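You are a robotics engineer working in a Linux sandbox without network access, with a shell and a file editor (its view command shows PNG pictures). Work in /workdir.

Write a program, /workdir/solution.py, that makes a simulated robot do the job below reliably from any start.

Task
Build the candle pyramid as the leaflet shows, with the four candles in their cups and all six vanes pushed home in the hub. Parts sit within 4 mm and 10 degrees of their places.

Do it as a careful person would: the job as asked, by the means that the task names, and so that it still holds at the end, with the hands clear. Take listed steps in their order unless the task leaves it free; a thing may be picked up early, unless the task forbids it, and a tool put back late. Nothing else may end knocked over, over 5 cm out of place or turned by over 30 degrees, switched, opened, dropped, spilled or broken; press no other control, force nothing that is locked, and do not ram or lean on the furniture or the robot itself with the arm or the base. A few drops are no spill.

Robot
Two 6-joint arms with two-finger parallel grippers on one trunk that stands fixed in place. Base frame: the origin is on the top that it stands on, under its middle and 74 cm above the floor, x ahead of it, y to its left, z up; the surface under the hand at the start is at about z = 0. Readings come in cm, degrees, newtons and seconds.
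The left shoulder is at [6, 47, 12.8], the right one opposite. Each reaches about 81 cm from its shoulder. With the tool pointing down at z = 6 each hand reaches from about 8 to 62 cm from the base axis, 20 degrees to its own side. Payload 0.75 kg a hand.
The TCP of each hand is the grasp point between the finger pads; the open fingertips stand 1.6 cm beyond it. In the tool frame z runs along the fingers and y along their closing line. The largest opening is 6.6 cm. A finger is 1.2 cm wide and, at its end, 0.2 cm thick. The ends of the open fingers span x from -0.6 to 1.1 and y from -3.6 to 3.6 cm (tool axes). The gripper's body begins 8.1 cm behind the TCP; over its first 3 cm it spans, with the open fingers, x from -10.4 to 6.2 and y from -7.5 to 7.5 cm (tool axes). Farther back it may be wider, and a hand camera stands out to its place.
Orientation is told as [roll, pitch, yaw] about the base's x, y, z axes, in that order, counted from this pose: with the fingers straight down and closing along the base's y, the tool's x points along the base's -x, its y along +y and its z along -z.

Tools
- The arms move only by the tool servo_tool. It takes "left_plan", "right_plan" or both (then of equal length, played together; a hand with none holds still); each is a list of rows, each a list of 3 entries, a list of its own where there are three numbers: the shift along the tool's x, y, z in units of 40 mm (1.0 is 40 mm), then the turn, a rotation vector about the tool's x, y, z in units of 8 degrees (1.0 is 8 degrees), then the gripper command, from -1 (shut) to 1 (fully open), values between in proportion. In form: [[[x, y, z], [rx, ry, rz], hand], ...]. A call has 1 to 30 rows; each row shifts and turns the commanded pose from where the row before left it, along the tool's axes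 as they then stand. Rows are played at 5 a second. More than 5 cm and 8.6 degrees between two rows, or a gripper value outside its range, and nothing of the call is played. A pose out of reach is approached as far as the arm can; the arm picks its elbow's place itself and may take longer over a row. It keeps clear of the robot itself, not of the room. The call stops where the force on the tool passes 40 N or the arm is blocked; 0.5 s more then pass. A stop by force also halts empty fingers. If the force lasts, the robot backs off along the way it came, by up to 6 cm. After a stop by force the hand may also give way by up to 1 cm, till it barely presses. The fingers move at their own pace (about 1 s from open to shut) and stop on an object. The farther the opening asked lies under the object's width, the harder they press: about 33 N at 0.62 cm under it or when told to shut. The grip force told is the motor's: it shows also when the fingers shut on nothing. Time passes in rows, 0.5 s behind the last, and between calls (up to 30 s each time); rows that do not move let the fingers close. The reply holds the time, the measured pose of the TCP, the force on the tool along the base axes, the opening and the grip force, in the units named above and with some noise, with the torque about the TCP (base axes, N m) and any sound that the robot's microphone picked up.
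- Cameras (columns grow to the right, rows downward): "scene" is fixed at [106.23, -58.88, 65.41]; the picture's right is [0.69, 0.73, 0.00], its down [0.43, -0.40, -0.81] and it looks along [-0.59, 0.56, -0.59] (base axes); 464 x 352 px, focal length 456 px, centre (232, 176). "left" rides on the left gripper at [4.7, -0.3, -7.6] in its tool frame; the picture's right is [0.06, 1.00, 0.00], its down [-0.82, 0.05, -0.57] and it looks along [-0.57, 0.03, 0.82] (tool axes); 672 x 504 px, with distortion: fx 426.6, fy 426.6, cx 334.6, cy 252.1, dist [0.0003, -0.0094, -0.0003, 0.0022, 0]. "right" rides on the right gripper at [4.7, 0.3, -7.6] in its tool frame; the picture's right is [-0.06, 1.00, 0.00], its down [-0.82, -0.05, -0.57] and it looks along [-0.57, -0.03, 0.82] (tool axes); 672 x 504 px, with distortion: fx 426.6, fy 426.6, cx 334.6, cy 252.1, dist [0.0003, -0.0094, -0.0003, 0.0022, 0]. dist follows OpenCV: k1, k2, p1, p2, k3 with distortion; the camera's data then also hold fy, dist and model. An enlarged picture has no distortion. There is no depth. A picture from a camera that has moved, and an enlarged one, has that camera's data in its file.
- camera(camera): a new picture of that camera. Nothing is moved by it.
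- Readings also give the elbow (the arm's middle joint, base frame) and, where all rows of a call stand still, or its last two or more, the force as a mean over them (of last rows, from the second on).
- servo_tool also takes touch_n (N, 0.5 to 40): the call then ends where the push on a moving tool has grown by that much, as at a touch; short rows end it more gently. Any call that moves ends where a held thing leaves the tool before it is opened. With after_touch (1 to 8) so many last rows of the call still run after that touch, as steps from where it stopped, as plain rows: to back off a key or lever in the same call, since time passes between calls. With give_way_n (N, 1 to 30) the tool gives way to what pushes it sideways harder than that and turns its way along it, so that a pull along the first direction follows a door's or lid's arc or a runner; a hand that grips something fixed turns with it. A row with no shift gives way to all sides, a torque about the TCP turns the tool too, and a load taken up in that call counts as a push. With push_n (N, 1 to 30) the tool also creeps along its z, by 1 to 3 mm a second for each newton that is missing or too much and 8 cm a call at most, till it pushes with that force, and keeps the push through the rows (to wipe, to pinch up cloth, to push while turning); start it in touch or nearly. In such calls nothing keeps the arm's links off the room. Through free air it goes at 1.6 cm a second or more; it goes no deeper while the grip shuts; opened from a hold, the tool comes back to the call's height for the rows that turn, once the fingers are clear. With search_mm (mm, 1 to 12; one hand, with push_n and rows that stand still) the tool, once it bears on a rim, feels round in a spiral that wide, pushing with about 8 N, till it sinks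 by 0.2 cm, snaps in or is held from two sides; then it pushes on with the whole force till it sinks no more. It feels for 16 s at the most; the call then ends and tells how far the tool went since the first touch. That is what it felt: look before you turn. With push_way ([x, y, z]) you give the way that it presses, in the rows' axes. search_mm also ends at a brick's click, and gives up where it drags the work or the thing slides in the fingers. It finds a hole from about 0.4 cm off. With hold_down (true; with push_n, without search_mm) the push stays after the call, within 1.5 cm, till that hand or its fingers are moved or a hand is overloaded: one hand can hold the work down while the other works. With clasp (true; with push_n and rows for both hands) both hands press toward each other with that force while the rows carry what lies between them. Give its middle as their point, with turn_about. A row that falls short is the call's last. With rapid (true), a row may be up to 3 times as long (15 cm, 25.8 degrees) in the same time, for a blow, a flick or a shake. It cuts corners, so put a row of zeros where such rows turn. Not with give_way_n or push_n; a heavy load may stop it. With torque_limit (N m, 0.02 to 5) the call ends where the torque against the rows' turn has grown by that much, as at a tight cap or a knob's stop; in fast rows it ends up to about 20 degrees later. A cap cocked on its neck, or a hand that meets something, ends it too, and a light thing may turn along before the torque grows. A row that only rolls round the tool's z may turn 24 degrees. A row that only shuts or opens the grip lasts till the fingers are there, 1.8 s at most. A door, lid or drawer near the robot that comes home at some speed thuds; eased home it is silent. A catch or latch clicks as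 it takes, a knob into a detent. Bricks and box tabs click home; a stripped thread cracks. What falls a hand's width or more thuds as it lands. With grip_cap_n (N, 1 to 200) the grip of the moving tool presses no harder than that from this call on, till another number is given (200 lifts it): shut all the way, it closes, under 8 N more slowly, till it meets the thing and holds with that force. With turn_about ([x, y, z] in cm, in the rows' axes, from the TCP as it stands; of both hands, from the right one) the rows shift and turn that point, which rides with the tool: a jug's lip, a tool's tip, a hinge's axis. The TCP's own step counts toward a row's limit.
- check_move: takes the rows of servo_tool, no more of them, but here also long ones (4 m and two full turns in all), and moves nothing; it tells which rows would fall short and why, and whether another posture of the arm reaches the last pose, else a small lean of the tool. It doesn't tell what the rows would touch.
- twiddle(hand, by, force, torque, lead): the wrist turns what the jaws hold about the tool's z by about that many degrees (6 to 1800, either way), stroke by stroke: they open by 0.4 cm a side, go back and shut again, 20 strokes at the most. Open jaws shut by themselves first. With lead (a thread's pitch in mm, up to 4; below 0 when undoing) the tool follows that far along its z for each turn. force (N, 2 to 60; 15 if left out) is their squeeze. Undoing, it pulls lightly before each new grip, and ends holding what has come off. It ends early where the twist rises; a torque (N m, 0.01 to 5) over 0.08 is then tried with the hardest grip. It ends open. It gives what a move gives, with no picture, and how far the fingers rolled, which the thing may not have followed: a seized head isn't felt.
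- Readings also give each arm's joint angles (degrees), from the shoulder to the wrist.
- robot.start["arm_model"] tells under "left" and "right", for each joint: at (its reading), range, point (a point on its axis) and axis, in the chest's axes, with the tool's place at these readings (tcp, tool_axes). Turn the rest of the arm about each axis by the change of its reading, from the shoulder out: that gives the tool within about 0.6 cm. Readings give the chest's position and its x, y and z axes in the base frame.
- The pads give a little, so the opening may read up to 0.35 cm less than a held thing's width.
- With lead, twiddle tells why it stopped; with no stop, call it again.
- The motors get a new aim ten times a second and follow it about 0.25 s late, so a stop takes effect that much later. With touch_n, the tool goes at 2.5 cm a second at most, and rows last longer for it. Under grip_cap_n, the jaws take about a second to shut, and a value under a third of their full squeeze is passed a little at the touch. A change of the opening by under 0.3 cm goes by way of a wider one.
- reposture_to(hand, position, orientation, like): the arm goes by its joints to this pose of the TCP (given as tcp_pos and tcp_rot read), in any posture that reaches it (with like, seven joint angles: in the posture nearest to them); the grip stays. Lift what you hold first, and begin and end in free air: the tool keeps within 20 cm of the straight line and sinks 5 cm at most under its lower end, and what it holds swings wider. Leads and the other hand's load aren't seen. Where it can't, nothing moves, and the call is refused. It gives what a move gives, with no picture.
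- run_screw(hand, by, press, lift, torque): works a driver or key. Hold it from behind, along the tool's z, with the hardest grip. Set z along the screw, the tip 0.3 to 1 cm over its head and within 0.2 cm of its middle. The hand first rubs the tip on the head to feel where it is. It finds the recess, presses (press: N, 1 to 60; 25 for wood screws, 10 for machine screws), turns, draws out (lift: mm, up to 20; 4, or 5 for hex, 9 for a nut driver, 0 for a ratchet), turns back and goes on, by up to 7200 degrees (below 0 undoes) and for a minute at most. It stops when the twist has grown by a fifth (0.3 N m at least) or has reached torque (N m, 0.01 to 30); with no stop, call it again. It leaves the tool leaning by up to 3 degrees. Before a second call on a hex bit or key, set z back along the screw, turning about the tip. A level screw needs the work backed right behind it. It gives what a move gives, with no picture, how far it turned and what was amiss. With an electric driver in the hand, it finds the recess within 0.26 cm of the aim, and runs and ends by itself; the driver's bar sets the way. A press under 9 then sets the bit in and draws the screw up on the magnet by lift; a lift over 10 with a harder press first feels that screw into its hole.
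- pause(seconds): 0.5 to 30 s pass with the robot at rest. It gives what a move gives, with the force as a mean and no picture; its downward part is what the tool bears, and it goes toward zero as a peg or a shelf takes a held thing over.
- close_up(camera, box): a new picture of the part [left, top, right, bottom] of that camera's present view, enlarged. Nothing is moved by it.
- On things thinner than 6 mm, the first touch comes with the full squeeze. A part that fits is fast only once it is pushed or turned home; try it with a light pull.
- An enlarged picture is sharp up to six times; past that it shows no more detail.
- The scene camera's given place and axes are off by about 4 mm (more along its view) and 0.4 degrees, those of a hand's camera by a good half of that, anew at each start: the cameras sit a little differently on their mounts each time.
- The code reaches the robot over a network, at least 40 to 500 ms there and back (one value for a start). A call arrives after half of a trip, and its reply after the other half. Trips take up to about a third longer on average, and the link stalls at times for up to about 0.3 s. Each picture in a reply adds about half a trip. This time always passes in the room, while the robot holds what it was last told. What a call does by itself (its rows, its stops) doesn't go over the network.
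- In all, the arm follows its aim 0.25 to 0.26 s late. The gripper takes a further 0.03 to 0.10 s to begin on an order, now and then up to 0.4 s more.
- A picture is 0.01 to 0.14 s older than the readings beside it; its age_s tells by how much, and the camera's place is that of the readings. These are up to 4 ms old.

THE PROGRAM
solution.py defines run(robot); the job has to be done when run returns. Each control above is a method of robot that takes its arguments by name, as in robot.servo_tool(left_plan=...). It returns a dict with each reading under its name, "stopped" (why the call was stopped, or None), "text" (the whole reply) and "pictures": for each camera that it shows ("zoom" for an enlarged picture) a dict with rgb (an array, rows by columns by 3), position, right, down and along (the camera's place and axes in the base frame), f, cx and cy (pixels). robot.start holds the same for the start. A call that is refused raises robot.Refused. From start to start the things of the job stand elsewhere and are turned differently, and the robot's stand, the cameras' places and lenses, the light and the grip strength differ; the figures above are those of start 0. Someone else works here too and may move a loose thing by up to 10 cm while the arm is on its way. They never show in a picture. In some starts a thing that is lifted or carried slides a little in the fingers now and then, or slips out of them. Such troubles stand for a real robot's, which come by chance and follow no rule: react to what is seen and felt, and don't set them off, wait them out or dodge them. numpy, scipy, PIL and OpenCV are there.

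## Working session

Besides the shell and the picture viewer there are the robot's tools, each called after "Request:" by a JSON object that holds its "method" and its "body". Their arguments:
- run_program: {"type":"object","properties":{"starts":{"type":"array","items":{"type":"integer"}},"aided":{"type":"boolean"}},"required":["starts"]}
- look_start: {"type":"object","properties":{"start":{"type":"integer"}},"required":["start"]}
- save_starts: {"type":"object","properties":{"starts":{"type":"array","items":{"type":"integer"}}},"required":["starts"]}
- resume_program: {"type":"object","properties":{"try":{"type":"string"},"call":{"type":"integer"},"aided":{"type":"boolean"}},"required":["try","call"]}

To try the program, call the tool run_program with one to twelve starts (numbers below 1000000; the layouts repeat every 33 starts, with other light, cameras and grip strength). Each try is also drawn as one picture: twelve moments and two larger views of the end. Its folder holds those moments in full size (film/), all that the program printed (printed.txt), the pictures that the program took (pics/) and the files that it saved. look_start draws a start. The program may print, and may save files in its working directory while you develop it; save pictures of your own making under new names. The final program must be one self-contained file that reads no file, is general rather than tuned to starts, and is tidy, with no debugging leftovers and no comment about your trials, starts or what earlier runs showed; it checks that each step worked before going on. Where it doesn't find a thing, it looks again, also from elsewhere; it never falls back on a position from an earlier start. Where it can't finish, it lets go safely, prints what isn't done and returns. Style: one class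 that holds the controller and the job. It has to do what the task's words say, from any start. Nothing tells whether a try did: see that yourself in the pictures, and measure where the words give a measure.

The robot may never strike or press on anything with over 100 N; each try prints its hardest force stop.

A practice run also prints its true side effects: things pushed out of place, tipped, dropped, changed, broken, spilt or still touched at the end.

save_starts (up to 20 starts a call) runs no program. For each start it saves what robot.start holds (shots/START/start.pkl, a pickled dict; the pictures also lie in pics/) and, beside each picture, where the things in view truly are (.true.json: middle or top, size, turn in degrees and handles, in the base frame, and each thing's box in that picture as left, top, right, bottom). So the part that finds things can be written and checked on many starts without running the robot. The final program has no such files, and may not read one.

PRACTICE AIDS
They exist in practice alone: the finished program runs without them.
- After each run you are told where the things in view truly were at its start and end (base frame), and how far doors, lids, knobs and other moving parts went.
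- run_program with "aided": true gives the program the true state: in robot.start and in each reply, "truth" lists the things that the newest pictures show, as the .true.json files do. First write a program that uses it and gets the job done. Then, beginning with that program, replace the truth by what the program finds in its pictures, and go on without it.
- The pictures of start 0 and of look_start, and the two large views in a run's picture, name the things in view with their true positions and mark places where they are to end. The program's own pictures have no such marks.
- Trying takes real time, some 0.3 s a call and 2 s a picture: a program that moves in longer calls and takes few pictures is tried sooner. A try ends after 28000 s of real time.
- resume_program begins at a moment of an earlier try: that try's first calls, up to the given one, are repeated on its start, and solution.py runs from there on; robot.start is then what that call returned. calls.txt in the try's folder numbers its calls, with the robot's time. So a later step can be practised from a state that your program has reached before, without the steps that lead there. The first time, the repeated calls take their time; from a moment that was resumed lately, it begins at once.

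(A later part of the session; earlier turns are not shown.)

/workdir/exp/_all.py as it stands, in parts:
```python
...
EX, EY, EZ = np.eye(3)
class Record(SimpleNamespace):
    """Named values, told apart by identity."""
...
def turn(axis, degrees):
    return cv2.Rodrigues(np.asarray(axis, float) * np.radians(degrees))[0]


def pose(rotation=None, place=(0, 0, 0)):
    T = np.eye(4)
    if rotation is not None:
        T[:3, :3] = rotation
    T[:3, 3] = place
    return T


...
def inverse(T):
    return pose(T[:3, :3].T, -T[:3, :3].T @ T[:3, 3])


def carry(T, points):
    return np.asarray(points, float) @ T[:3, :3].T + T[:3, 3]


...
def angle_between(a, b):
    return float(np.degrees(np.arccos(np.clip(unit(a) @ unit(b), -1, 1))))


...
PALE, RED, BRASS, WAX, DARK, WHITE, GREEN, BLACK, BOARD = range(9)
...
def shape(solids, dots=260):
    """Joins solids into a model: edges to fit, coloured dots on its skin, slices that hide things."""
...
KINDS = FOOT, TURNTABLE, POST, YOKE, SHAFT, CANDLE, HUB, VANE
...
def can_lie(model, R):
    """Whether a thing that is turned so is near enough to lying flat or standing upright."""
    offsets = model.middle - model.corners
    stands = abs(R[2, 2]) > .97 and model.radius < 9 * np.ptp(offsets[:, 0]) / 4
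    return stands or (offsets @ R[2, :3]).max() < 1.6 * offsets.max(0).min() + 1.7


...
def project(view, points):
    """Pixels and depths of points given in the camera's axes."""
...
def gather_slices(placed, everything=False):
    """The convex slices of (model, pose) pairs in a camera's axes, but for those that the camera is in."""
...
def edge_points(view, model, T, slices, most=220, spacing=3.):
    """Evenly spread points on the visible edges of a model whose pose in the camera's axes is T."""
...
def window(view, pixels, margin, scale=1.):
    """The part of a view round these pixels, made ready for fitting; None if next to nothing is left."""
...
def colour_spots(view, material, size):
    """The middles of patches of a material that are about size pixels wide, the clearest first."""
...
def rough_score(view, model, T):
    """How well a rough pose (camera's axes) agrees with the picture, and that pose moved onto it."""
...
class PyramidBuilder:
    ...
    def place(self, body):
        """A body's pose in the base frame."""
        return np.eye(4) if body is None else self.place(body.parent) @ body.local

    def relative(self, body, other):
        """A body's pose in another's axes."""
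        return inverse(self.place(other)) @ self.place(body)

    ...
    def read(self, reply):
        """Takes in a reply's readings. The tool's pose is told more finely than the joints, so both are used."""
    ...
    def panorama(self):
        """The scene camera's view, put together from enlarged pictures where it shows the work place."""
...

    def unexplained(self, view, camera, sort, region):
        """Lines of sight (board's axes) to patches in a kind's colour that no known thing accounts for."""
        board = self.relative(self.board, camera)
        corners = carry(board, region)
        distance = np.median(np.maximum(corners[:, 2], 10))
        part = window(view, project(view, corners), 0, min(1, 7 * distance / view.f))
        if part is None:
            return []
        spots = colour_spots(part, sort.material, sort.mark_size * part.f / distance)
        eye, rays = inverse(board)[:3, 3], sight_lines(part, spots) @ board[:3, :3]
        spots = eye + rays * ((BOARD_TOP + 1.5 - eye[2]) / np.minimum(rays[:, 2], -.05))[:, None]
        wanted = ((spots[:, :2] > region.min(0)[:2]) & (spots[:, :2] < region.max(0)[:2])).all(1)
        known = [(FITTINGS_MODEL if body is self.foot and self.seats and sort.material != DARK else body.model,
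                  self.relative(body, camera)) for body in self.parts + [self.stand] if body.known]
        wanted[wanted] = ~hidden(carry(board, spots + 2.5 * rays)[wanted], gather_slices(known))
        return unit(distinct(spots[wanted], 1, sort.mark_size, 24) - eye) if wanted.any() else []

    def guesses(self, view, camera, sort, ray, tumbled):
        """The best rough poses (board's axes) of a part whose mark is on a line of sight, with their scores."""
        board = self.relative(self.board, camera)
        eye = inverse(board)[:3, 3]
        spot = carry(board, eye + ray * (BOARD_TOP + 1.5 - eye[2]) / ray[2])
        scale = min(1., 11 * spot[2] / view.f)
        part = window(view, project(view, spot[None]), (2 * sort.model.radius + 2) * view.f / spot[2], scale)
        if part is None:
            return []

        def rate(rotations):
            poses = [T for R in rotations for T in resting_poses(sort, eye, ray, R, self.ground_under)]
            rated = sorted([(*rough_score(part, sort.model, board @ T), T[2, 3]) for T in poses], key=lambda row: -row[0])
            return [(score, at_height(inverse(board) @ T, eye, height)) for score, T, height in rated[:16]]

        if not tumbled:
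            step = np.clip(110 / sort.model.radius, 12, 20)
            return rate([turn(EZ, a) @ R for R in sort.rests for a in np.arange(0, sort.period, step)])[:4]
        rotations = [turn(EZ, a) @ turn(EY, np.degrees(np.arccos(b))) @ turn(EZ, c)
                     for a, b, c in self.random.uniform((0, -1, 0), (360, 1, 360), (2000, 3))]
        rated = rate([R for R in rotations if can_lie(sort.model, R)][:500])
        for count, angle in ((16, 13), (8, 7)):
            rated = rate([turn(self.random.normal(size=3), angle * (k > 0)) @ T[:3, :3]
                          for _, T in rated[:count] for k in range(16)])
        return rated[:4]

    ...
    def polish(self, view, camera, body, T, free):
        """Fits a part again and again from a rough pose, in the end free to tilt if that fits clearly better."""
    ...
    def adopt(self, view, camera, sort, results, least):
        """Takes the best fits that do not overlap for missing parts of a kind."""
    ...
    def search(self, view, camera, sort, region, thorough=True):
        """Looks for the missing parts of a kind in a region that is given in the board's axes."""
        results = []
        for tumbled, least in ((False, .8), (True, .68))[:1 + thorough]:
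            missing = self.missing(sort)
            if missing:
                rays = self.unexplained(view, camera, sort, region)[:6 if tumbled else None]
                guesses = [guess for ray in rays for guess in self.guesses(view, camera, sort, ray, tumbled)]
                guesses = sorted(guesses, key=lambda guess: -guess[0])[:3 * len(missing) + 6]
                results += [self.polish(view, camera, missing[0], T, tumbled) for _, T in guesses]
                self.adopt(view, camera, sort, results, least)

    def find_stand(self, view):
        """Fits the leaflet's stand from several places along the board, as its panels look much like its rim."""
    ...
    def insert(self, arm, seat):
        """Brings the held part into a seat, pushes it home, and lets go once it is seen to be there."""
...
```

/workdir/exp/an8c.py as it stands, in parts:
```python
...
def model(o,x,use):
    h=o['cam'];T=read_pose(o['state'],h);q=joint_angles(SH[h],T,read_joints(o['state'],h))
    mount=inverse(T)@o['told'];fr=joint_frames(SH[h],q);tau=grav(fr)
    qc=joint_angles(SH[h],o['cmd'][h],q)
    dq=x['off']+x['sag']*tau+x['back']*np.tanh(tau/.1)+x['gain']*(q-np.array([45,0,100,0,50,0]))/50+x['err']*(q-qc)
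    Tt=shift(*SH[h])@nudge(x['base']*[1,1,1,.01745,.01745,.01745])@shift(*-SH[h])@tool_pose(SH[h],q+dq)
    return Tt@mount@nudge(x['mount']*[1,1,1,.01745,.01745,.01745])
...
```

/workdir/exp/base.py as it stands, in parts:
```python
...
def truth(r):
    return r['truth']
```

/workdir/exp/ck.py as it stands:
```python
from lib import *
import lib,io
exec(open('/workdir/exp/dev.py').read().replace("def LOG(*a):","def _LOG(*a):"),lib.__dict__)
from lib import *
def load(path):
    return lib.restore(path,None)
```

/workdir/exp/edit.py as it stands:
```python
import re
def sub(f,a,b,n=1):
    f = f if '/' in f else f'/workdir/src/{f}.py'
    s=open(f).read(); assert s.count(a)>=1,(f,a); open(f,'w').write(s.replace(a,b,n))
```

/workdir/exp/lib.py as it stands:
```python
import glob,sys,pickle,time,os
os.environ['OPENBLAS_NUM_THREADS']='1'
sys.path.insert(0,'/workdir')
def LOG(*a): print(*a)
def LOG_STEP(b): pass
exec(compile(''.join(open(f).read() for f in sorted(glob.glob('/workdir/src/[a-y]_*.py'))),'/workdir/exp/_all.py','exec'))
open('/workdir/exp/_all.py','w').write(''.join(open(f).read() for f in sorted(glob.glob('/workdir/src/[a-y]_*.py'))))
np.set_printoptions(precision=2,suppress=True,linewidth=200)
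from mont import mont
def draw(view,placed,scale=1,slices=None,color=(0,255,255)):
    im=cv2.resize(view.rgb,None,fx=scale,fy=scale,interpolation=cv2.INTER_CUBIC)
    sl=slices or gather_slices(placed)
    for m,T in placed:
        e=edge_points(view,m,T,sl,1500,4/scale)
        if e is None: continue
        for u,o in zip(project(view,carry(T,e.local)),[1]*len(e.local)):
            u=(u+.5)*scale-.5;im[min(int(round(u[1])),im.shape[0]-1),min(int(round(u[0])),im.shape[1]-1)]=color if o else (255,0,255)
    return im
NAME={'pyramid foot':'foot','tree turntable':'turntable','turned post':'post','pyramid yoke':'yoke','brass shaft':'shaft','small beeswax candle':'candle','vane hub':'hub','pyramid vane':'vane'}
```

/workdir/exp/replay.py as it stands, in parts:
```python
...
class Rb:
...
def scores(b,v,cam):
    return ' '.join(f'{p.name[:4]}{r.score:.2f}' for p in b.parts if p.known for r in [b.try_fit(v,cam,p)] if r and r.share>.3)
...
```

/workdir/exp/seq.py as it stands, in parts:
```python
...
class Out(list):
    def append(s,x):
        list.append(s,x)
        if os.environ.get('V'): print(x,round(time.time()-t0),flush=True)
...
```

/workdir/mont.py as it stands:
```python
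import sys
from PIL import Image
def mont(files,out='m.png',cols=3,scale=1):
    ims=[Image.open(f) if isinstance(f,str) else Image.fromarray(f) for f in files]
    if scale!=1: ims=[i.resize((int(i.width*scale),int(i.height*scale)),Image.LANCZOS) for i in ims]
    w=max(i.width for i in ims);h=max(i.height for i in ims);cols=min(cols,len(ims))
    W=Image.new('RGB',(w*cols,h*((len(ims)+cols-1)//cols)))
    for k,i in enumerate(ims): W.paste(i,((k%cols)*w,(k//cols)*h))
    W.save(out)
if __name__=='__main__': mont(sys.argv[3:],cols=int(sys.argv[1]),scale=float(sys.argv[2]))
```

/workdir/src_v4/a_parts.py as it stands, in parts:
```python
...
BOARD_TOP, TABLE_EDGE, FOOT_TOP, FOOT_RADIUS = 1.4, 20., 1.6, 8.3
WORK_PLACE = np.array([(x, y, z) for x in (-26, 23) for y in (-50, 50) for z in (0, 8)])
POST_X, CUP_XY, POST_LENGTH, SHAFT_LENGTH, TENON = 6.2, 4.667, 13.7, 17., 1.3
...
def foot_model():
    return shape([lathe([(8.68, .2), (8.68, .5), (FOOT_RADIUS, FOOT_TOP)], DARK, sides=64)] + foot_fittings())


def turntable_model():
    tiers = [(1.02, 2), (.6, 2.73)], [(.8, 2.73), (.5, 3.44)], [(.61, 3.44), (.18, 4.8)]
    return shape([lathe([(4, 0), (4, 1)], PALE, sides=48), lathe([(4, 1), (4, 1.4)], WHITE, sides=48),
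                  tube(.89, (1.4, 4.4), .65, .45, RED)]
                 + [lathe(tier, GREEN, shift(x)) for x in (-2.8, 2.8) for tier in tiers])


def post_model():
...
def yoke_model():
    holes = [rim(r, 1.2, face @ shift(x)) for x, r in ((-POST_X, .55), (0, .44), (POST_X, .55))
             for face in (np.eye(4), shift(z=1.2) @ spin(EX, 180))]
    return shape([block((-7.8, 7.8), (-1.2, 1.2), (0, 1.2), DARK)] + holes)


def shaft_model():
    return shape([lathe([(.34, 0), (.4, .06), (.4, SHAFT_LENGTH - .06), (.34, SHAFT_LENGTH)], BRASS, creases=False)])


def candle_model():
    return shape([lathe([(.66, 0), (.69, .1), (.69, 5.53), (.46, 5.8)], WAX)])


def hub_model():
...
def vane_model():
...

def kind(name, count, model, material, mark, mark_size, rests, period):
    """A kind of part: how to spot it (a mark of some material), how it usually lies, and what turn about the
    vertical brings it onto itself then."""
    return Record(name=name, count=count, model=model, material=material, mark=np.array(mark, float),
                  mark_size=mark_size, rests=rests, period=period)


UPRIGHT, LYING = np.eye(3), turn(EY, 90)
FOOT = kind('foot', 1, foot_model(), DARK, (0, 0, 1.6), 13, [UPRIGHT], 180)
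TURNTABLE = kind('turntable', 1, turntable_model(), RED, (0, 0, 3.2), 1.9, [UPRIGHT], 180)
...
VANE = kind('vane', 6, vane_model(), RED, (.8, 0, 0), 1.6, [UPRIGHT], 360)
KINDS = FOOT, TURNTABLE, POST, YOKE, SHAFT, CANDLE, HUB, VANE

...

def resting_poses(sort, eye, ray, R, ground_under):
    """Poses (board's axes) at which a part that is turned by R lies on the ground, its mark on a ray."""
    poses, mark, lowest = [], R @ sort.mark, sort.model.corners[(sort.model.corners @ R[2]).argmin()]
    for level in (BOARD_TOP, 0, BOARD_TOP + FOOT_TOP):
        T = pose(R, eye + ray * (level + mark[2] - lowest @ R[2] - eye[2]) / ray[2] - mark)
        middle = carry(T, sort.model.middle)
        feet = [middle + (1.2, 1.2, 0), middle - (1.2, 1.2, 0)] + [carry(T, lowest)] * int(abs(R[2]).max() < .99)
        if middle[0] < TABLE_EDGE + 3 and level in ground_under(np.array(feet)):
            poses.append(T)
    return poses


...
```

```bash
cd /workdir; cat src/f_plan.py
```

```text
    # ------------------------------------------------------------ planning

    def postures(self, arm, T):
        """The joint readings at which the hand truly has this pose, or each of these."""
        return joint_angles(arm.shoulder, inverse(arm.base.local) @ T @ inverse(arm.hand.local)) - arm.offsets

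    def hand_pose(self, arm, q):
        return arm.base.local @ tool_pose(arm.shoulder, q + arm.offsets) @ arm.hand.local

    def obstacles(self, without=(), extra=()):
        """The boxes round the table and all that is known, but for some bodies or arms."""
        return boxes([(TABLE_MODEL, self.place(self.board)), *self.solids(without), *extra])

    def spaces(self, arm, q, gap, bounds, farther=.6):
        """How far from the boxes the hand's points are in a posture. The links' space counts as the palm's, less
        what the elbow would sink if the arm had to stretch a little farther."""
        frames = [arm.base.local @ T for T in joint_frames(arm.shoulder, q + arm.offsets)]
        points, fingers = carry(frames[-1] @ arm.hand.local, hand_points(gap)), 2 * len(FINGER_POINTS)
        spaces = np.r_[distances(bounds, points[:fingers], 3), distances(bounds, points[fingers:], 3.5)]
        links = distances(bounds, np.r_[carry(frames[1], UPPER_ARM_POINTS), carry(frames[3], FOREARM_POINTS)], 11)
        links[:len(UPPER_ARM_POINTS)] -= farther / 2 / np.tan(np.radians(max(q[2] - 11, 12) / 2))
        spaces[-1] = min(spaces[-1], links.min() - LINK_RADIUS)
        return spaces

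    def clearance(self, arm, q, gap, bounds, load=None):
        """The least room to spare round an arm in a posture; load gives points of a thing in its hand."""
        room = (self.spaces(arm, q, gap, bounds) - HAND_ROOM).min()
        return room if load is None else min(room, distances(bounds, carry(self.hand_pose(arm, q), load), 3).min())

    def route(self, arm, goal):
        """A few postures that lead to the goal on straight lines in the joints, clear of everything and, away
        from both ends, above whatever may lie on the board. None if there are none."""
        bounds, gap = self.obstacles([arm, arm.held]), max(arm.gap, arm.opening)
        load = arm.held and carry(arm.held.local, outline_points(arm.held.model))
        lows = np.concatenate([hand_points(gap)[::7], load if arm.held else np.zeros((1, 3))])
        hands = [self.hand_pose(arm, q) for q in (arm.q, goal)]
        ends = [carry(hand, lows) for hand in hands]
        rooms = [self.clearance(arm, q, gap, bounds, load) for q in (arm.q, goal)]

        def allowed(q, care):
            points = carry(self.hand_pose(arm, q), lows)
            aways = [norm((points - end)[:, :2], axis=1).max() for end in ends]
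            height = min(9.5, *(end[:, 2].min() - .5 + .45 * care * max(away - 3, 0) for end, away in zip(ends, aways)))
            room = min(1.8 * care, *(min(r - .1, .7 * care * r) + .15 * care * away for r, away in zip(rooms, aways)))
            return points[:, 2].min() > height and self.clearance(arm, q, gap, bounds, load) > room

        def free(a, b, care):
            count = int(travel(b - a) / 2) + 1
            return all(allowed(a + (b - a) * k / count, care) for k in sorted(range(1, count + 1), key=lambda k: k % 5))

        seeds = [arm.q, goal, (arm.q + goal) / 2]
        raised = [shift(z=up) @ hand @ shift(z=-back) for hand in hands for up, back in ((5, 0), (11, 0), (3, 6))]
        nodes = seeds[:2] + [np.clip(q + lift, JOINT_LOW, JOINT_HIGH) for q in seeds for lift in LIFTS]
        nodes += [q for q in self.postures(arm, np.array(raised)) if np.isfinite(strain(q))]
        for care in (1, 1, .7, .45):
            queue, paths = [(0., 0., 0, 0)], {}
            while queue:
                _, length, node, before = heapq.heappop(queue)
                if node in paths or (node and not free(nodes[before], nodes[node], care)):
                    continue
                paths[node] = paths.get(before, []) + [nodes[node]]
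                if node == 1:
                    return paths[1][1:]
                for k, q in enumerate(nodes):
                    longer = length + travel(q - nodes[node]) + 6
                    heapq.heappush(queue, (longer + travel(goal - q), longer, k, node))
            LOG('route is hard', arm.name, care, np.array(rooms), len(paths))
            strays = self.random.normal((0, -12, 10, 0, 5, 0), (10, 12, 15, 15, 15, 20), (6, 3, 6))
            nodes += list(np.clip(seeds + strays, JOINT_LOW, JOINT_HIGH).reshape(-1, 6))
        return None

    def station(self, body, parent, places, ways, costs=0., without=(), extra=(), skews=(0,)):
        """Where a part may be taken or left: its possible poses in a parent's axes, with their costs and the
        ways (base frame) along which it leaves or arrives. Fingers that come at a skew turn it as they shut."""
        places, skews = np.repeat(places, len(skews), 0), np.tile(skews, len(places))
        poses = self.place(parent) @ places
        return Record(body=body, places=places, poses=poses, seats=None, options={},
                      skews=skews, skewed=np.array([spin(EZ, skew) for skew in skews]) @ poses,
                      ways=np.broadcast_to(ways, (len(places), 3)), costs=np.zeros(len(places)) + costs,
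                      bounds=self.obstacles([body, *self.arms, *without], extra))

    def lying_at(self, body, parent, places, extra=(), skewed=False):
        """The station at which a loose part is picked up. The long yoke may always be gripped at a skew."""
        skews = SKEWS if skewed or body.kind is YOKE else (0,)
        station = self.station(body, parent, places, (0, 0, 3), extra=extra, skews=skews)
        middle = carry(self.relative(parent, self.board) @ places[0], body.model.middle)
        station.costs = np.abs(station.skews) / (8 if self.ground_under(middle) else 4)
        return station

    def roughly_clear(self, hands, bounds):
        """Which of many hand poses are worth a closer check."""
        clear = np.ones(len(hands), bool)
        for *middle, radius in HAND_BALLS[::-1]:
            points = hands[clear, :3, :3] @ middle + hands[clear, :3, 3]
            clear[clear] = distances(bounds, points, radius + .1) > radius if len(points) else False
        return clear

    def options(self, arm, station, grips):
        """The costs of having the hand at each grip of a part at each pose of a station, room aside."""
        if (arm, id(grips)) not in station.options:
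            costs = np.full((len(station.poses), len(grips.poses)), np.inf, np.float32)
            for ks, gs in np.array_split(np.indices(costs.shape).reshape(2, -1), costs.size // 40000 + 1, 1):
                hands = hand_for(station, ks, grips, gs)
                wrists = hands[:, :3] @ (0, 0, -HAND_LENGTH, 1)
                keep = (norm(wrists - arm.shoulder, axis=1) < 62) & (wrists[:, 2] > 4)
                keep &= ~grips.hooks[gs] | (station.poses[ks, 2, 2] > .7)
                keep[keep] = np.isfinite(strain(self.postures(arm, hands[keep])))
                keep[keep] = self.roughly_clear(hands[keep], station.bounds)
                ks, gs, hands = ks[keep], gs[keep], hands[keep]
                stops = hands, hands @ shift(z=-BACK_OFF), hands.copy()
                stops[2][:, :3, 3] += station.ways[ks]
                postures = np.array([self.postures(arm, T) for T in stops])
                strains, smooth = strain(postures), np.abs(postures - postures[0]).max((0, 2), initial=0) < 65
                failed = sum(norm((hands - T) * (2, 2, 2, 1), axis=(1, 2)) < 1.2 for T in station.body.shunned)
                cost = (strains.max(0) + strains[0]) / 2 + 1.5 * failed + station.costs[ks]
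                costs[ks, gs] = np.where(smooth, cost, np.inf)
            station.options[arm, id(grips)] = Record(costs=costs, checked=set(), grips=grips)
        return station.options[arm, id(grips)]

    def cramp(self, arm, station, k, grips, grip):
        """The cost of what little room a hand has that comes to a part at one pose of a station and goes its way."""
        hand, gap = hand_for(station, k, grips, grip), opening_for(station, k, grips, grip)
        own, way, ease = boxes([(station.body.model, station.poses[k])]), station.ways[k], np.inf
        for back in (0, 1.2, 2.6, BACK_OFF):
            T = hand @ shift(z=-back)
            if not grips.hooks[grip]:
                ease = min(ease, 2 * (distances(own, carry(T, hand_points(gap)), 2) / HAND_ROOM).min())
            if ease < grips.least:
                return np.inf
            ease = min(ease, (self.spaces(arm, self.postures(arm, T), gap, station.bounds) / HAND_ROOM).min())
        for part in np.linspace(1, 0, int(norm(way) / 2) + 2, endpoint=False):
            if ease < grips.least:
                return np.inf
            q = self.postures(arm, shift(*way * part) @ hand)
            ease = min(ease, (self.spaces(arm, q, grips.widths[grip], station.bounds) / HAND_ROOM).min())
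        if station.skews[k]:
            points = carry(hand @ inverse(grips.poses[grip]), outline_points(station.body.model))
            points[:, 2] = np.maximum(points[:, 2], BOARD_TOP + .6)
            ease = min(ease, distances(station.bounds, points).min() * 8)
        return 4 * max(1 - ease / 4.5, 0) ** 2 if ease >= grips.least else np.inf

    def easiest(self, arm, station, grips, grip, limit):
        """The cheapest of a station's poses for a grip, with its cost; the room is checked only as far as needed."""
        options = self.options(arm, station, grips)
        costs = options.costs[:, grip]
        while True:
            k = costs.argmin()
            if costs[k] >= limit or (k, grip) in options.checked:
                return k, float(costs[k])
            costs[k] += self.cramp(arm, station, k, grips, grip)
            options.checked.add((k, grip))

    def plan_carry(self, start, goal, limit):
        """The best way for one hand to bring a part from one station to another, if one costs less than limit."""
        grips, plan = start.body.kind.grips, None
        for arm in self.arms:
            takes = self.options(arm, start, grips).costs.min(0) + grips.costs
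            if takes.min() >= limit:
                continue
            puts = self.options(arm, goal, grips).costs.min(0) + np.where(grips.seats | (not goal.seats), 0, np.inf)
            for grip in np.argsort(takes + puts):
                if takes[grip] + puts[grip] >= limit:
                    break
                i, take = self.easiest(arm, start, grips, grip, limit - puts[grip] - grips.costs[grip])
                take += grips.costs[grip]
                if take + puts[grip] < limit:
                    k, put = self.easiest(arm, goal, grips, grip, limit - take)
                    if take + put < limit:
                        limit = take + put
                        plan = Record(arm=arm, start=start, first=i, goal=goal, last=k, grip=grip, cost=limit)
        return plan

    def rests(self, body, extra=(), as_it_lies=False):
        """Stations on the board where a part can be put down for the time being, those for both hands first.

        It is to lie as such parts usually do, or also as it does now. The yoke may be left to fall flat."""
        sort, board, found, given = body.kind, self.place(self.board), [], []
        bounds = boxes([(other.model, self.relative(other, self.board)) for other in self.parts + [self.stand]
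                        if other.known and other is not body])
        period = sort.period if sort is VANE else min(sort.period, 180)
        turns = [turn(EZ, yaw) @ sort.rests[0] for yaw in range(0, period, 30)]
        if as_it_lies and (body.local @ sort.alike)[:, 2, :3].dot(sort.rests[0][2]).max() < .9:
            turns += [turn(EZ, yaw) @ body.local[:3, :3] for yaw in range(0, 360, 30)]
        for way, R in enumerate(turns):
            outline = carry(lying(sort.model, R), outline_points(sort.model))
            for x, y in product(np.arange(-14, 13, 1.5), np.arange(-16, 37, 1.5)):
                points = outline + (x, y, 0)
                room = distances(bounds, points).min()
                if room > .8 and (np.abs(points[:, :2] - (0, 11)) < (15.5, 28)).all():
                    far = max(norm(carry(board, (x, y, 0)) - arm.shoulder) for arm in self.arms)
                    found.append((max(far - 66, 0) + 1.5 * (5 - room) + 4 * max(1.8 - room, 0), way, x, y))
        leans = (0, 50, -50) if sort is YOKE else (0,)
        for _, way, x, y in sorted(found):
            if all(way != other or norm((x - a, y - b)) > 2.5 for other, a, b in given):
                given.append((way, x, y))
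                places = [shift(x, y) @ lying(sort.model, turns[way] @ turn(EX, lean)) @ sort.alike for lean in leans]
                costs = np.repeat(np.abs(leans) / 8, len(sort.alike))
                rest = self.station(body, self.board, np.concatenate(places), (0, 0, 3), costs, extra=extra)
                rest.settled = self.lying_at(body, self.board, places[0], extra) if sort is YOKE else rest
                yield rest

    def plan_relay(self, start, rests, goals, limit):
        """The move that brings a part to a rest with a better grip for some goal, if both moves cost less than limit."""
        plan = None
        for count, rest in enumerate(rests):
            if limit < 1.5 or count > np.interp(limit, (3, 5, 10, 22, 25), (4, 25, 120, 160, 500)):
                break
            first = self.plan_carry(start, rest, limit)
            for goal in goals if first else ():
                second = self.plan_carry(rest.settled, goal, min(limit - first.cost, AWKWARD - 1))
                if second:
                    plan, plan.then, limit = first, second, first.cost + second.cost - .3
        return plan

    def plan_detour(self, body, goal, extra=()):
        """The first of up to three moves that bring a part to a goal from wherever and however it lies."""
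        start = self.source(body, skewed=True)
        onward = (rest for rest in islice(self.rests(body, extra), 200) if self.plan_carry(rest.settled, goal, 10.))
        return self.plan_relay(start, self.rests(body, extra, True), [goal, *islice(onward, 10)], 25.)
```

```bash
cd /workdir/exp; cat > e1.py <<'E'
exec(open('/workdir/exp/edit.py').read())
sub('a_parts','''def kind(name, count, model, material, mark, mark_size, rests, period):
    """A kind of part: how to spot it (a mark of some material), how it usually lies, and what turn about the
    vertical brings it onto itself then."""
    return Record(name=name, count=count, model=model, material=material, mark=np.array(mark, float),
                  mark_size=mark_size, rests=rests, period=period)
''','''def kind(name, count, model, marks, rests, period):
    """A kind of part: how to spot it (marks: a material, its place and its size), how it usually lies, and what turn
    about the vertical brings it onto itself then."""
    marks = [Record(material=material, place=np.array(place, float), size=size) for material, place, size in marks]
    return Record(name=name, count=count, model=model, marks=marks, rests=rests, period=period)
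''')
s=open('/workdir/src/a_parts.py').read()
a=s.index("FOOT = kind(");b=s.index("KINDS = FOOT")
s=s[:a]+'''FOOT = kind('foot', 1, foot_model(), [(DARK, (0, 0, 1.6), 13)], [UPRIGHT], 180)
TURNTABLE = kind('turntable', 1, turntable_model(), [(RED, (0, 0, 3.2), 1.9), (WHITE, (0, 0, 1), 5)], [UPRIGHT], 180)
POST = kind('post', 2, post_model(), [(RED, (0, 0, 2.2), 1.8)], [LYING], 360)
YOKE = kind('yoke', 1, yoke_model(), [(DARK, (0, 0, .6), 2.4)], [turn(EX, a) for a in (0, 30, -30, 90)], 180)
SHAFT = kind('shaft', 1, shaft_model(), [(BRASS, (0, 0, SHAFT_LENGTH / 2), 1.2)], [LYING], 180)
CANDLE = kind('candle', 4, candle_model(), [(WAX, (0, 0, 3.4), 2.2)], [UPRIGHT], 1)
HUB = kind('hub', 1, hub_model(), [(RED, (0, 0, 5), 1.5), (BRASS, (0, 0, 1.2), 2)], [UPRIGHT], 60)
VANE = kind('vane', 6, vane_model(), [(RED, (.8, 0, 0), 1.6)], [UPRIGHT], 360)
'''+s[b:]
open('/workdir/src/a_parts.py','w').write(s)
sub('a_parts','''def resting_poses(sort, eye, ray, R, ground_under):
    """Poses (board's axes) at which a part that is turned by R lies on the ground, its mark on a ray."""
    poses, mark, lowest = [], R @ sort.mark, sort.model.corners[(sort.model.corners @ R[2]).argmin()]
    for level in (BOARD_TOP, 0, BOARD_TOP + FOOT_TOP):
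        T = pose(R, eye + ray * (level + mark[2] - lowest @ R[2] - eye[2]) / ray[2] - mark)
        middle = carry(T, sort.model.middle)
''','''def resting_poses(model, point, eye, ray, R, ground_under):
    """Poses (board's axes) at which a thing that is turned by R lies on the ground, with a point of it on a ray."""
    poses, point, lowest = [], R @ point, model.corners[(model.corners @ R[2]).argmin()]
    for level in (BOARD_TOP, 0, BOARD_TOP + FOOT_TOP):
        T = pose(R, eye + ray * (level + point[2] - lowest @ R[2] - eye[2]) / ray[2] - point)
        middle = carry(T, model.middle)
''')
sub('e_look','''    def unexplained(self, view, camera, sort, region):
        """Lines of sight (board's axes) to patches in a kind's colour that no known thing accounts for."""''','''    def unexplained(self, view, camera, mark, region):
        """Lines of sight (board's axes) to patches in a mark's colour that no known thing accounts for."""''')
sub('e_look','colour_spots(part, sort.material, sort.mark_size * part.f / distance)','colour_spots(part, mark.material, mark.size * part.f / distance)')
sub('e_look','self.seats and sort.material != DARK','self.seats and mark.material != DARK')
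sub('e_look','1, sort.mark_size, 24)','1, mark.size, 24)')
sub('e_look','''    def guesses(self, view, camera, sort, ray, tumbled):
        """The best rough poses (board's axes) of a part whose mark is on a line of sight, with their scores."""''','''    def guesses(self, view, camera, sort, mark, ray, tumbled):
        """The best rough poses (board's axes) of a part with a mark on a line of sight, and their scores."""''')
sub('e_look','resting_poses(sort, eye, ray, R, self.ground_under)','resting_poses(sort.model, mark.place, eye, ray, R, self.ground_under)')
sub('e_look','''        for tumbled, least in ((False, .8), (True, .68))[:1 + thorough]:
            missing = self.missing(sort)
            if missing:
                rays = self.unexplained(view, camera, sort, region)[:6 if tumbled else None]
                guesses = [guess for ray in rays for guess in self.guesses(view, camera, sort, ray, tumbled)]
''','''        for mark, tumbled in product(sort.marks, (False, True)) if thorough else [(sort.marks[0], False)]:
            missing = self.missing(sort)
            if missing:
                rays = self.unexplained(view, camera, mark, region)[:6 if tumbled else None]
                guesses = [guess for ray in rays for guess in self.guesses(view, camera, sort, mark, ray, tumbled)]
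''')
sub('e_look','''                self.adopt(view, camera, sort, results, least)

    def find_stand''','''                self.adopt(view, camera, sort, results, .68 if tumbled else .8)

    def find_stand''')
E
python3 e1.py; grep -n "def turntable_model" -A10 ../src/a_parts.py
cat > t40.py <<'E'
from replay import *
import time
D='/workdir/runs/035_start134'
for ck,first in (('ck_0528_9',546),('ck_0578_9',597)):
  b=load(D+f'/{ck}.pkl')
  b.robot=Rb(D,first)
  v=b.panorama()
  eye=b.relative(b.scene,b.board)[:3,3]
  for m in HUB.marks:
    rays=b.unexplained(v,b.scene,m,WORK_PLACE)
    print(m.material,[tuple(carry(b.place(b.board),eye+r*(2.5-eye[2])/r[2])[:2].round().tolist()) for r in rays])
  t=time.time();b.search(v,b.scene,HUB,WORK_PLACE);print(b.hub.known,b.middle(b.hub),angle_between(b.place(b.hub)[:3,2],EZ),time.time()-t)
E
python3 t40.py
```

```text
40:def turntable_model():
41-    tiers = [(1.02, 2), (.6, 2.73)], [(.8, 2.73), (.5, 3.44)], [(.61, 3.44), (.18, 4.8)]
42-    return shape([lathe([(4, 0), (4, 1)], PALE, sides=48), lathe([(4, 1), (4, 1.4)], WHITE, sides=48),
43-                  tube(.89, (1.4, 4.4), .65, .45, RED)]
44-                 + [lathe(tier, GREEN, shift(x)) for x in (-2.8, 2.8) for tier in tiers])
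45-
46-
47-def post_model():
48-    half = [(.48, 3.06), (.78, 4.7), (.56, 6.21)]
49-    turned = half + [(.85, POST_LENGTH / 2)] + [(r, POST_LENGTH - z) for r, z in half[::-1]]
50-    solids = [lathe(turned, PALE, creases=False, caps=(False, False))]
1 []
2 [(40.0, -27.0), (75.0, 44.0), (75.0, 22.0), (75.0, 35.0), (75.0, 38.0), (75.0, 16.0), (75.0, -0.0), (75.0, 7.0), (75.0, 12.0), (75.0, 28.0), (75.0, -7.0), (73.0, 48.0), (46.0, 48.0), (66.0, 48.0), (75.0, -29.0), (75.0, -25.0), (58.0, 48.0), (50.0, 48.0), (54.0, 48.0), (75.0, -17.0), (61.0, 48.0), (61.0, 8.0), (52.0, 40.0)]
False [76.34 38.29  2.91] 135.07045827752023 15.08696174621582
1 []
2 [(40.0, -27.0), (75.0, 45.0), (75.0, 22.0), (75.0, 38.0), (75.0, 35.0), (75.0, 2.0), (75.0, 16.0), (75.0, 7.0), (75.0, 11.0), (75.0, 28.0), (46.0, 48.0), (73.0, 48.0), (58.0, 48.0), (66.0, 48.0), (49.0, 48.0), (54.0, 48.0), (75.0, -29.0), (75.0, -23.0), (61.0, 48.0), (75.0, -17.0), (61.0, 8.0), (50.0, 41.0), (52.0, 40.0)]
False [76.71 36.66  2.95] 164.9257967153062 15.107799768447876
```

```bash
cd /workdir/exp; cat > t40.py <<'E'
from replay import *
import time
D='/workdir/runs/035_start134'
for ck,first in (('ck_0528_9',546),):
  b=load(D+f'/{ck}.pkl')
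  b.robot=Rb(D,first)
  v=b.panorama()
  eye=b.relative(b.scene,b.board)[:3,3]
  m=HUB.marks[1]
  rays=b.unexplained(v,b.scene,m,WORK_PLACE)
  ims=[]
  for ray in rays[:2]:
   for sc,T in b.guesses(v,b.scene,HUB,m,ray,True):
    r=b.polish(v,b.scene,b.hub,T,True)
    print(round(sc,2),carry(b.place(b.board)@T,HUB.model.middle),T[:3,2],r and (round(r.score,2),carry(b.place(b.board)@r.place,HUB.model.middle),r.place[:3,2]))
    for U in (T,r and r.place):
      if U is not None:
        C=b.relative(b.board,b.scene)@U
        w=window(v,project(v,carry(C,HUB.model.middle)[None]),55)
        ims.append(draw(w,[(HUB.model,C)],3))
  mont(ims[:8],'/workdir/m.png',4)
E
python3 t40.py; grep -n -i "hub" ../runs/035_start134/*.txt | head -5 | cut -c1-300; python3 - <<'E'
import sys,os; os.chdir('/workdir'); sys.path.insert(0,'.'); import tr
print([t for t in tr.truth(2) if 'hub' in t['name']])
E
```

```text
0.88 [ 39.08 -25.27   3.03] [-0.95  0.15 -0.28] (0.37, array([ 38.27, -25.99,   2.74]), array([-0.91,  0.42,  0.02]))
../runs/035_start134/log.txt:465:[485 873s] TROUBLE the hub is not to be found
../runs/035_start134/log.txt:477:[528 953s] TROUBLE the hub is not to be found
../runs/035_start134/log.txt:492:[578 1055s] TROUBLE the hub is not to be found
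../runs/035_start134/log.txt:504:[621 1125s] TROUBLE the hub is not to be found
../runs/035_start134/log.txt:516:[664 1199s] TROUBLE the hub is not to be found
[{'name': 'vane hub', 'centre': [37.5, -29.3, 2.4], 'size': [5.9, 5.9, 6.0], 'yaw': -81.0, 'tilt': 60, 'foot_top_z': [-2.0, 6.7], 'box': [95, 240, 121, 265]}]Traceback (most recent call last):
  File "/workdir/exp/t40.py", line 20, in <module>
    ims.append(draw(w,[(HUB.model,C)],3))
               ~~~~^^^^^^^^^^^^^^^^^^^^^
  File "<string>", line 15, in draw
  File "/workdir/exp/_all.py", line 742, in edge_points
    keep[keep] = ~hidden(points[keep], slices)
                  ~~~~~~^^^^^^^^^^^^^^^^^^^^^^
  File "/workdir/exp/_all.py", line 707, in hidden
    along = rays @ slices.centres.T
                   ^^^^^^^^^^^^^^
AttributeError: 'int' object has no attribute 'centres'
```

View /workdir/m.png

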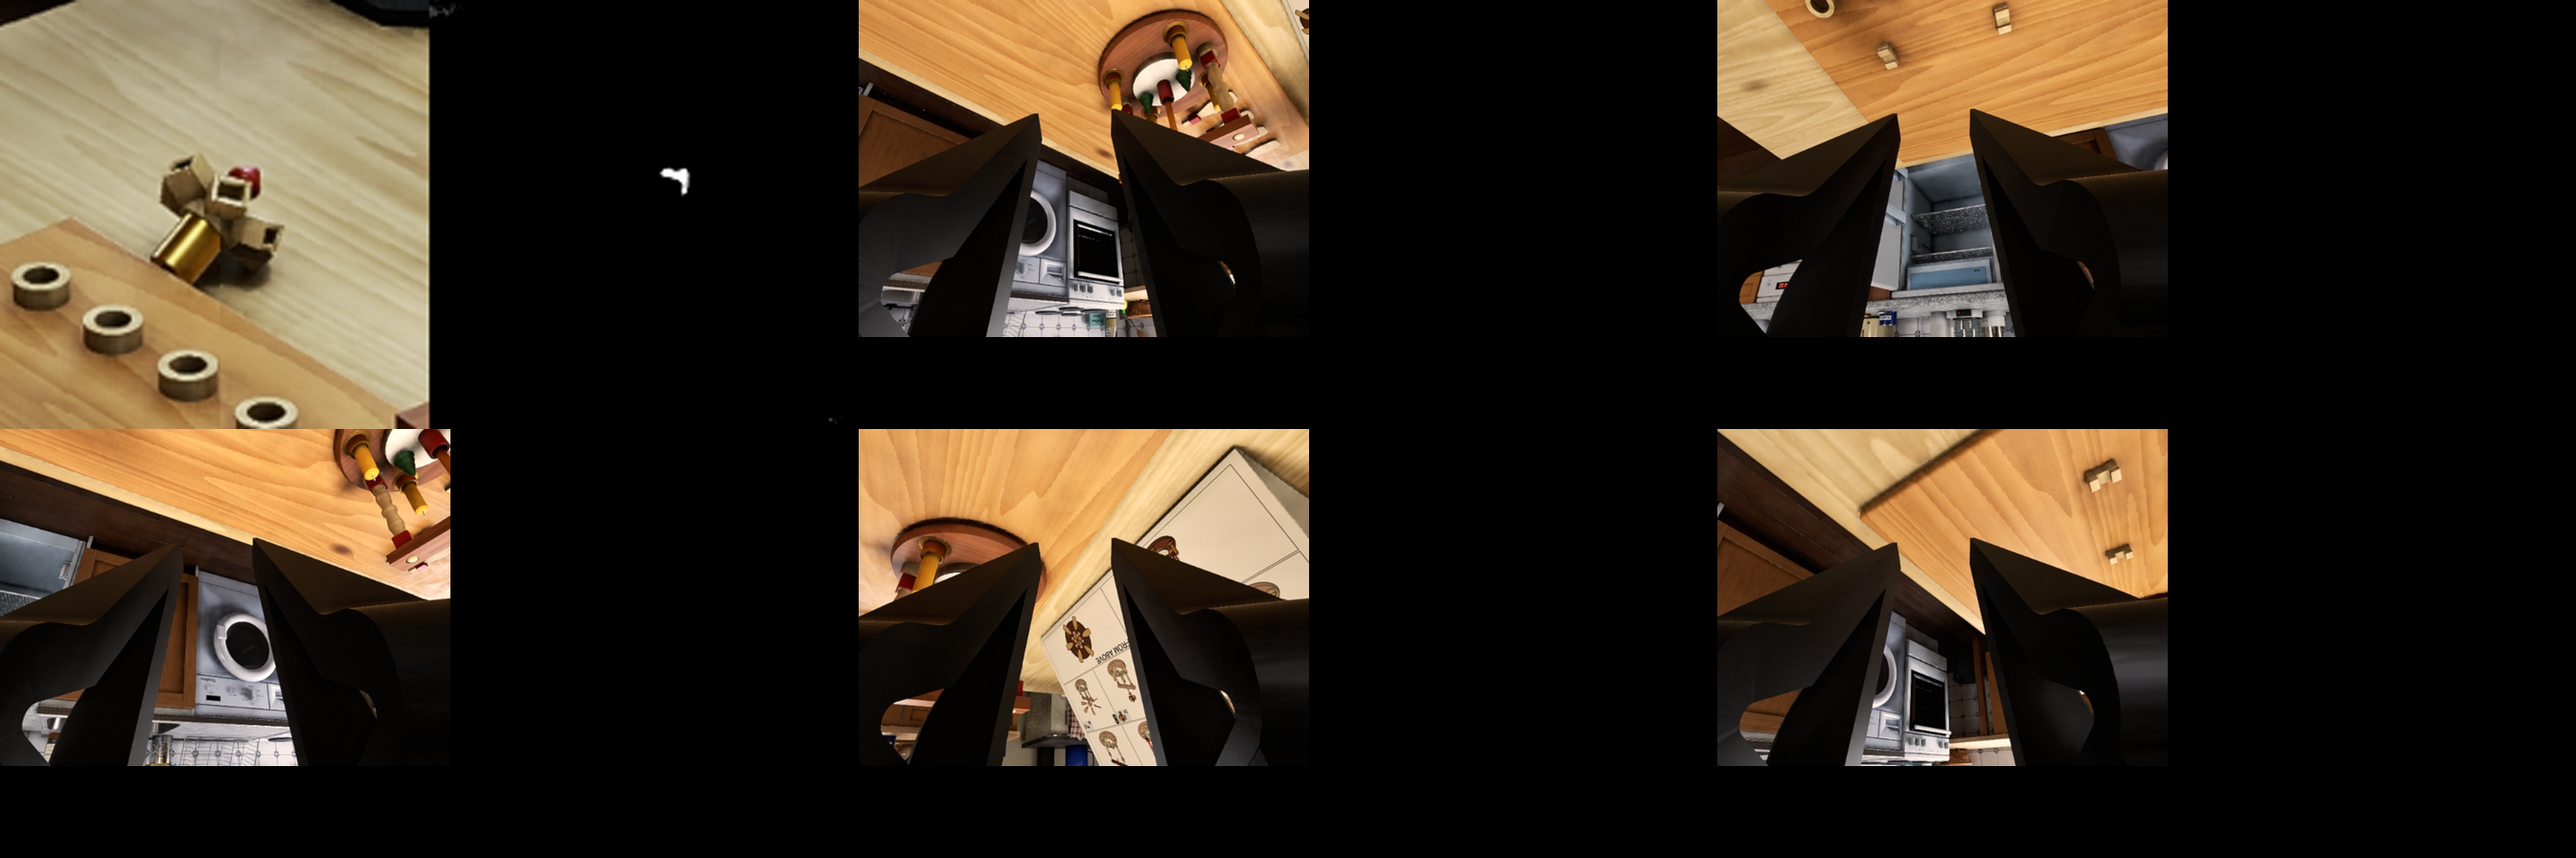

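```bash
cd /workdir/exp; cat >> replay.py <<'E'
def show(view,model,C,half=55,k=3):
    w=window(view,project(view,carry(C,model.middle)[None]),half)
    im=cv2.resize(w.rgb,None,fx=k,fy=k,interpolation=cv2.INTER_CUBIC)
    e=edge_points(w,model,C,gather_slices([(model,C)]),1500,1.)
    for u in ((project(w,carry(C,e.local))+.5)*k-.5).round().astype(int) if e else []:
        im[min(u[1],im.shape[0]-1),min(u[0],im.shape[1]-1)]=(0,255,255)
    return im
E
python3 - <<'E'
s=open('t40.py').read()
s=s.replace("""        w=window(v,project(v,carry(C,HUB.model.middle)[None]),55)
        ims.append(draw(w,[(HUB.model,C)],3))""","        ims.append(show(v,HUB.model,C))")
open('t40.py','w').write(s)
E
python3 t40.py
```

```text
0.88 [ 39.08 -25.27   3.03] [-0.95  0.15 -0.28] (0.37, array([ 38.27, -25.99,   2.74]), array([-0.91,  0.42,  0.02]))
0.88 [ 39.08 -25.27   3.03] [-0.95  0.15 -0.28] (0.35, array([ 38.41, -25.1 ,   2.74]), array([-0.95,  0.24, -0.22]))
0.87 [ 40.82 -23.06   4.42] [-0.97  0.15 -0.19] (0.37, array([ 38.58, -25.17,   2.76]), array([-0.98,  0.11, -0.16]))
0.87 [ 40.71 -23.23   4.43] [-0.95  0.15 -0.28] (0.35, array([ 40.77, -21.86,   4.38]), array([-0.91,  0.3 , -0.28]))
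0.96 [75.98 46.43  2.99] [-0.07  0.16 -0.98] (0.31, array([75.95, 46.51,  2.88]), array([-0.1 ,  0.2 , -0.97]))
0.94 [75.97 45.97  2.96] [-0.24  0.08 -0.97] (0.31, array([75.83, 45.49,  2.9 ]), array([-0.15,  0.04, -0.99]))
0.93 [75.85 45.53  2.97] [-0.2  -0.07 -0.98] (0.32, array([75.66, 45.37,  2.92]), array([-0.19,  0.01, -0.98]))
0.91 [75.8  45.63  2.99] [-0.14 -0.1  -0.98] (0.32, array([75.94, 45.24,  2.92]), array([-0.06, -0.16, -0.98]))
```

```bash
cd /workdir/exp; cat > t41.py <<'E'
from replay import *
import time
D='/workdir/runs/035_start134'
b=load(D+'/ck_0528_9.pkl')
b.robot=Rb(D,546)
v=b.panorama()
res=[]
B=inverse(b.place(b.board))
for az in range(-170,-90,12):
  for sp in range(0,60,15):
    R=turn(EZ,az)@turn(EY,60)@turn(EZ,sp)
    T=B@pose(R,np.array([37.5,-29.3,2.4])+(0.3,.2,0)-R@HUB.model.middle)
    r=b.polish(v,b.scene,b.hub,T,True)
    if r: res.append((r.score,r.place))
res.sort(key=lambda r:-r[0]);ims=[]
for sc,T in res[:4]:
    C=b.relative(b.board,b.scene)@T
    part=window(v,project(v,carry(C,HUB.model.middle)[None]),(2*HUB.model.radius+2)*v.f/C[2,3],min(1,11*C[2,3]/v.f))
    print(round(sc,2),carry(b.place(b.board)@T,HUB.model.middle),T[:3,2],'rough',rough_score(part,HUB.model,C)[0],v.f/C[2,3],can_lie(HUB.model,T[:3,:3]))
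    ims.append(show(v,HUB.model,C))
mont(ims,'/workdir/m.png',4)
pickle.dump(res[0][1],open('/tmp/hubT.pkl','wb'))
eye=b.relative(b.scene,b.board)[:3,3];ray=b.unexplained(v,b.scene,HUB.marks[1],WORK_PLACE)[0]
p=carry(res[0][1],(0,0,1.2))-eye;print('ray off',p-ray*(ray@p))
E
python3 t41.py
```

```text
0.81 [ 39.07 -27.51   3.38] [-0.86 -0.1   0.5 ] rough 0.7348957449490047 8.99361110364396 True
0.8 [ 37.64 -29.44   2.17] [-0.86 -0.09  0.51] rough 0.7971093023133435 8.84484047724755 True
0.8 [ 39.09 -27.62   3.44] [-0.86 -0.09  0.51] rough 0.7958170194959886 8.989551499388623 True
0.79 [ 37.28 -29.91   1.84] [-0.86 -0.09  0.5 ] rough 0.7548958797825275 8.809962035792124 True
ray off [ 0.33 -0.29  0.05]
```

View /workdir/m.png

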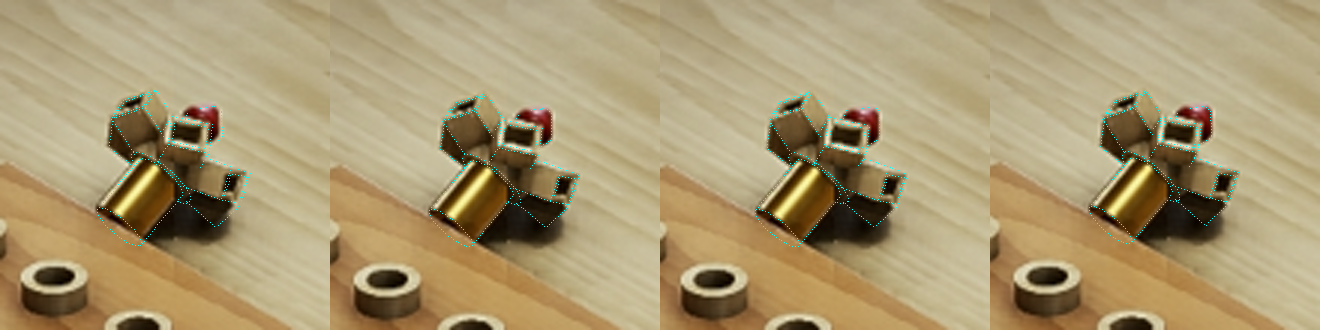

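```bash
cd /workdir/exp; ls -d ../runs/0[23]*_start* | awk -F'start' '{l=$2%33; if (l==2||l==8||l==14||l==26) print $0, l}' | tr '\n' ';'; python3 - <<'E'
import sys,os; os.chdir('/workdir'); sys.path.insert(0,'.'); import tr
for i in (2,8,14,26): print(i,[(t['name'],t['centre'],t['tilt']) for t in tr.truth(i) if t['name'] in('vane hub','tree turntable') and t['tilt']>3])
E
python3 - <<'E'
from lib import *
k=np.arange(2000);z=1-(2*k+1)/2000;ph=k*2.39996;D=np.c_[np.sqrt(1-z*z)*np.cos(ph),np.sqrt(1-z*z)*np.sin(ph),z]
for s in KINDS:
    h=((s.model.middle-s.model.corners)@D.T).max(0)
    m=h<=np.where(D@D.T>.95,h,np.inf).min(1)
    print(s.name,m.sum(),[(int(np.degrees(np.arccos(d[2]))),round(float(x),1)) for d,x in zip(D[m],h[m])][:30])
E
```

```text
../runs/026_start2 2;../runs/027_start14 14;../runs/027_start2 2;../runs/027_start26 26;../runs/031_start35 2;../runs/031_start41 8;../runs/031_start59 26;../runs/033_start47 14;../runs/033_start92 26;../runs/034_start68 2;../runs/034_start74 8;../runs/035_start134 2;../runs/035_start80 14;2 [('vane hub', [37.5, -29.3, 2.4], 60)]
8 [('vane hub', [70.1, -27.1, 2.9], 81)]
14 [('vane hub', [33.5, -23.6, 2.4], 60)]
26 [('tree turntable', [34.8, -31.4, 3.5], 18)]
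foot 2 [(1, 1.6), (178, 1.7)]
turntable 3 [(1, 2.5), (136, 2.1), (137, 2.1)]
post 6 [(89, 0.9), (90, 1.1), (90, 0.9), (90, 1.1), (90, 0.8), (90, 0.9)]
yoke 6 [(4, 0.7), (69, 1.3), (87, 1.3), (91, 1.2), (109, 1.3), (173, 0.8)]
shaft 13 [(89, 0.4), (89, 0.4), (89, 0.4), (89, 0.4), (89, 0.4), (89, 0.4), (90, 0.4), (90, 0.4), (90, 0.4), (90, 0.4), (90, 0.4), (90, 0.4), (90, 0.5)]
candle 14 [(1, 2.9), (89, 0.7), (89, 0.7), (89, 0.7), (89, 0.7), (89, 0.7), (89, 0.7), (90, 0.7), (90, 0.7), (90, 0.7), (90, 0.7), (90, 0.7), (90, 0.7), (90, 0.7)]
hub 15 [(1, 3.0), (59, 2.4), (59, 2.4), (60, 2.4), (60, 2.4), (61, 2.4), (62, 2.4), (97, 2.9), (99, 2.9), (144, 2.6), (145, 2.6), (145, 2.6), (146, 2.6), (146, 2.6), (147, 2.6)]
vane 3 [(5, 0.5), (91, 1.3), (175, 0.6)]
```

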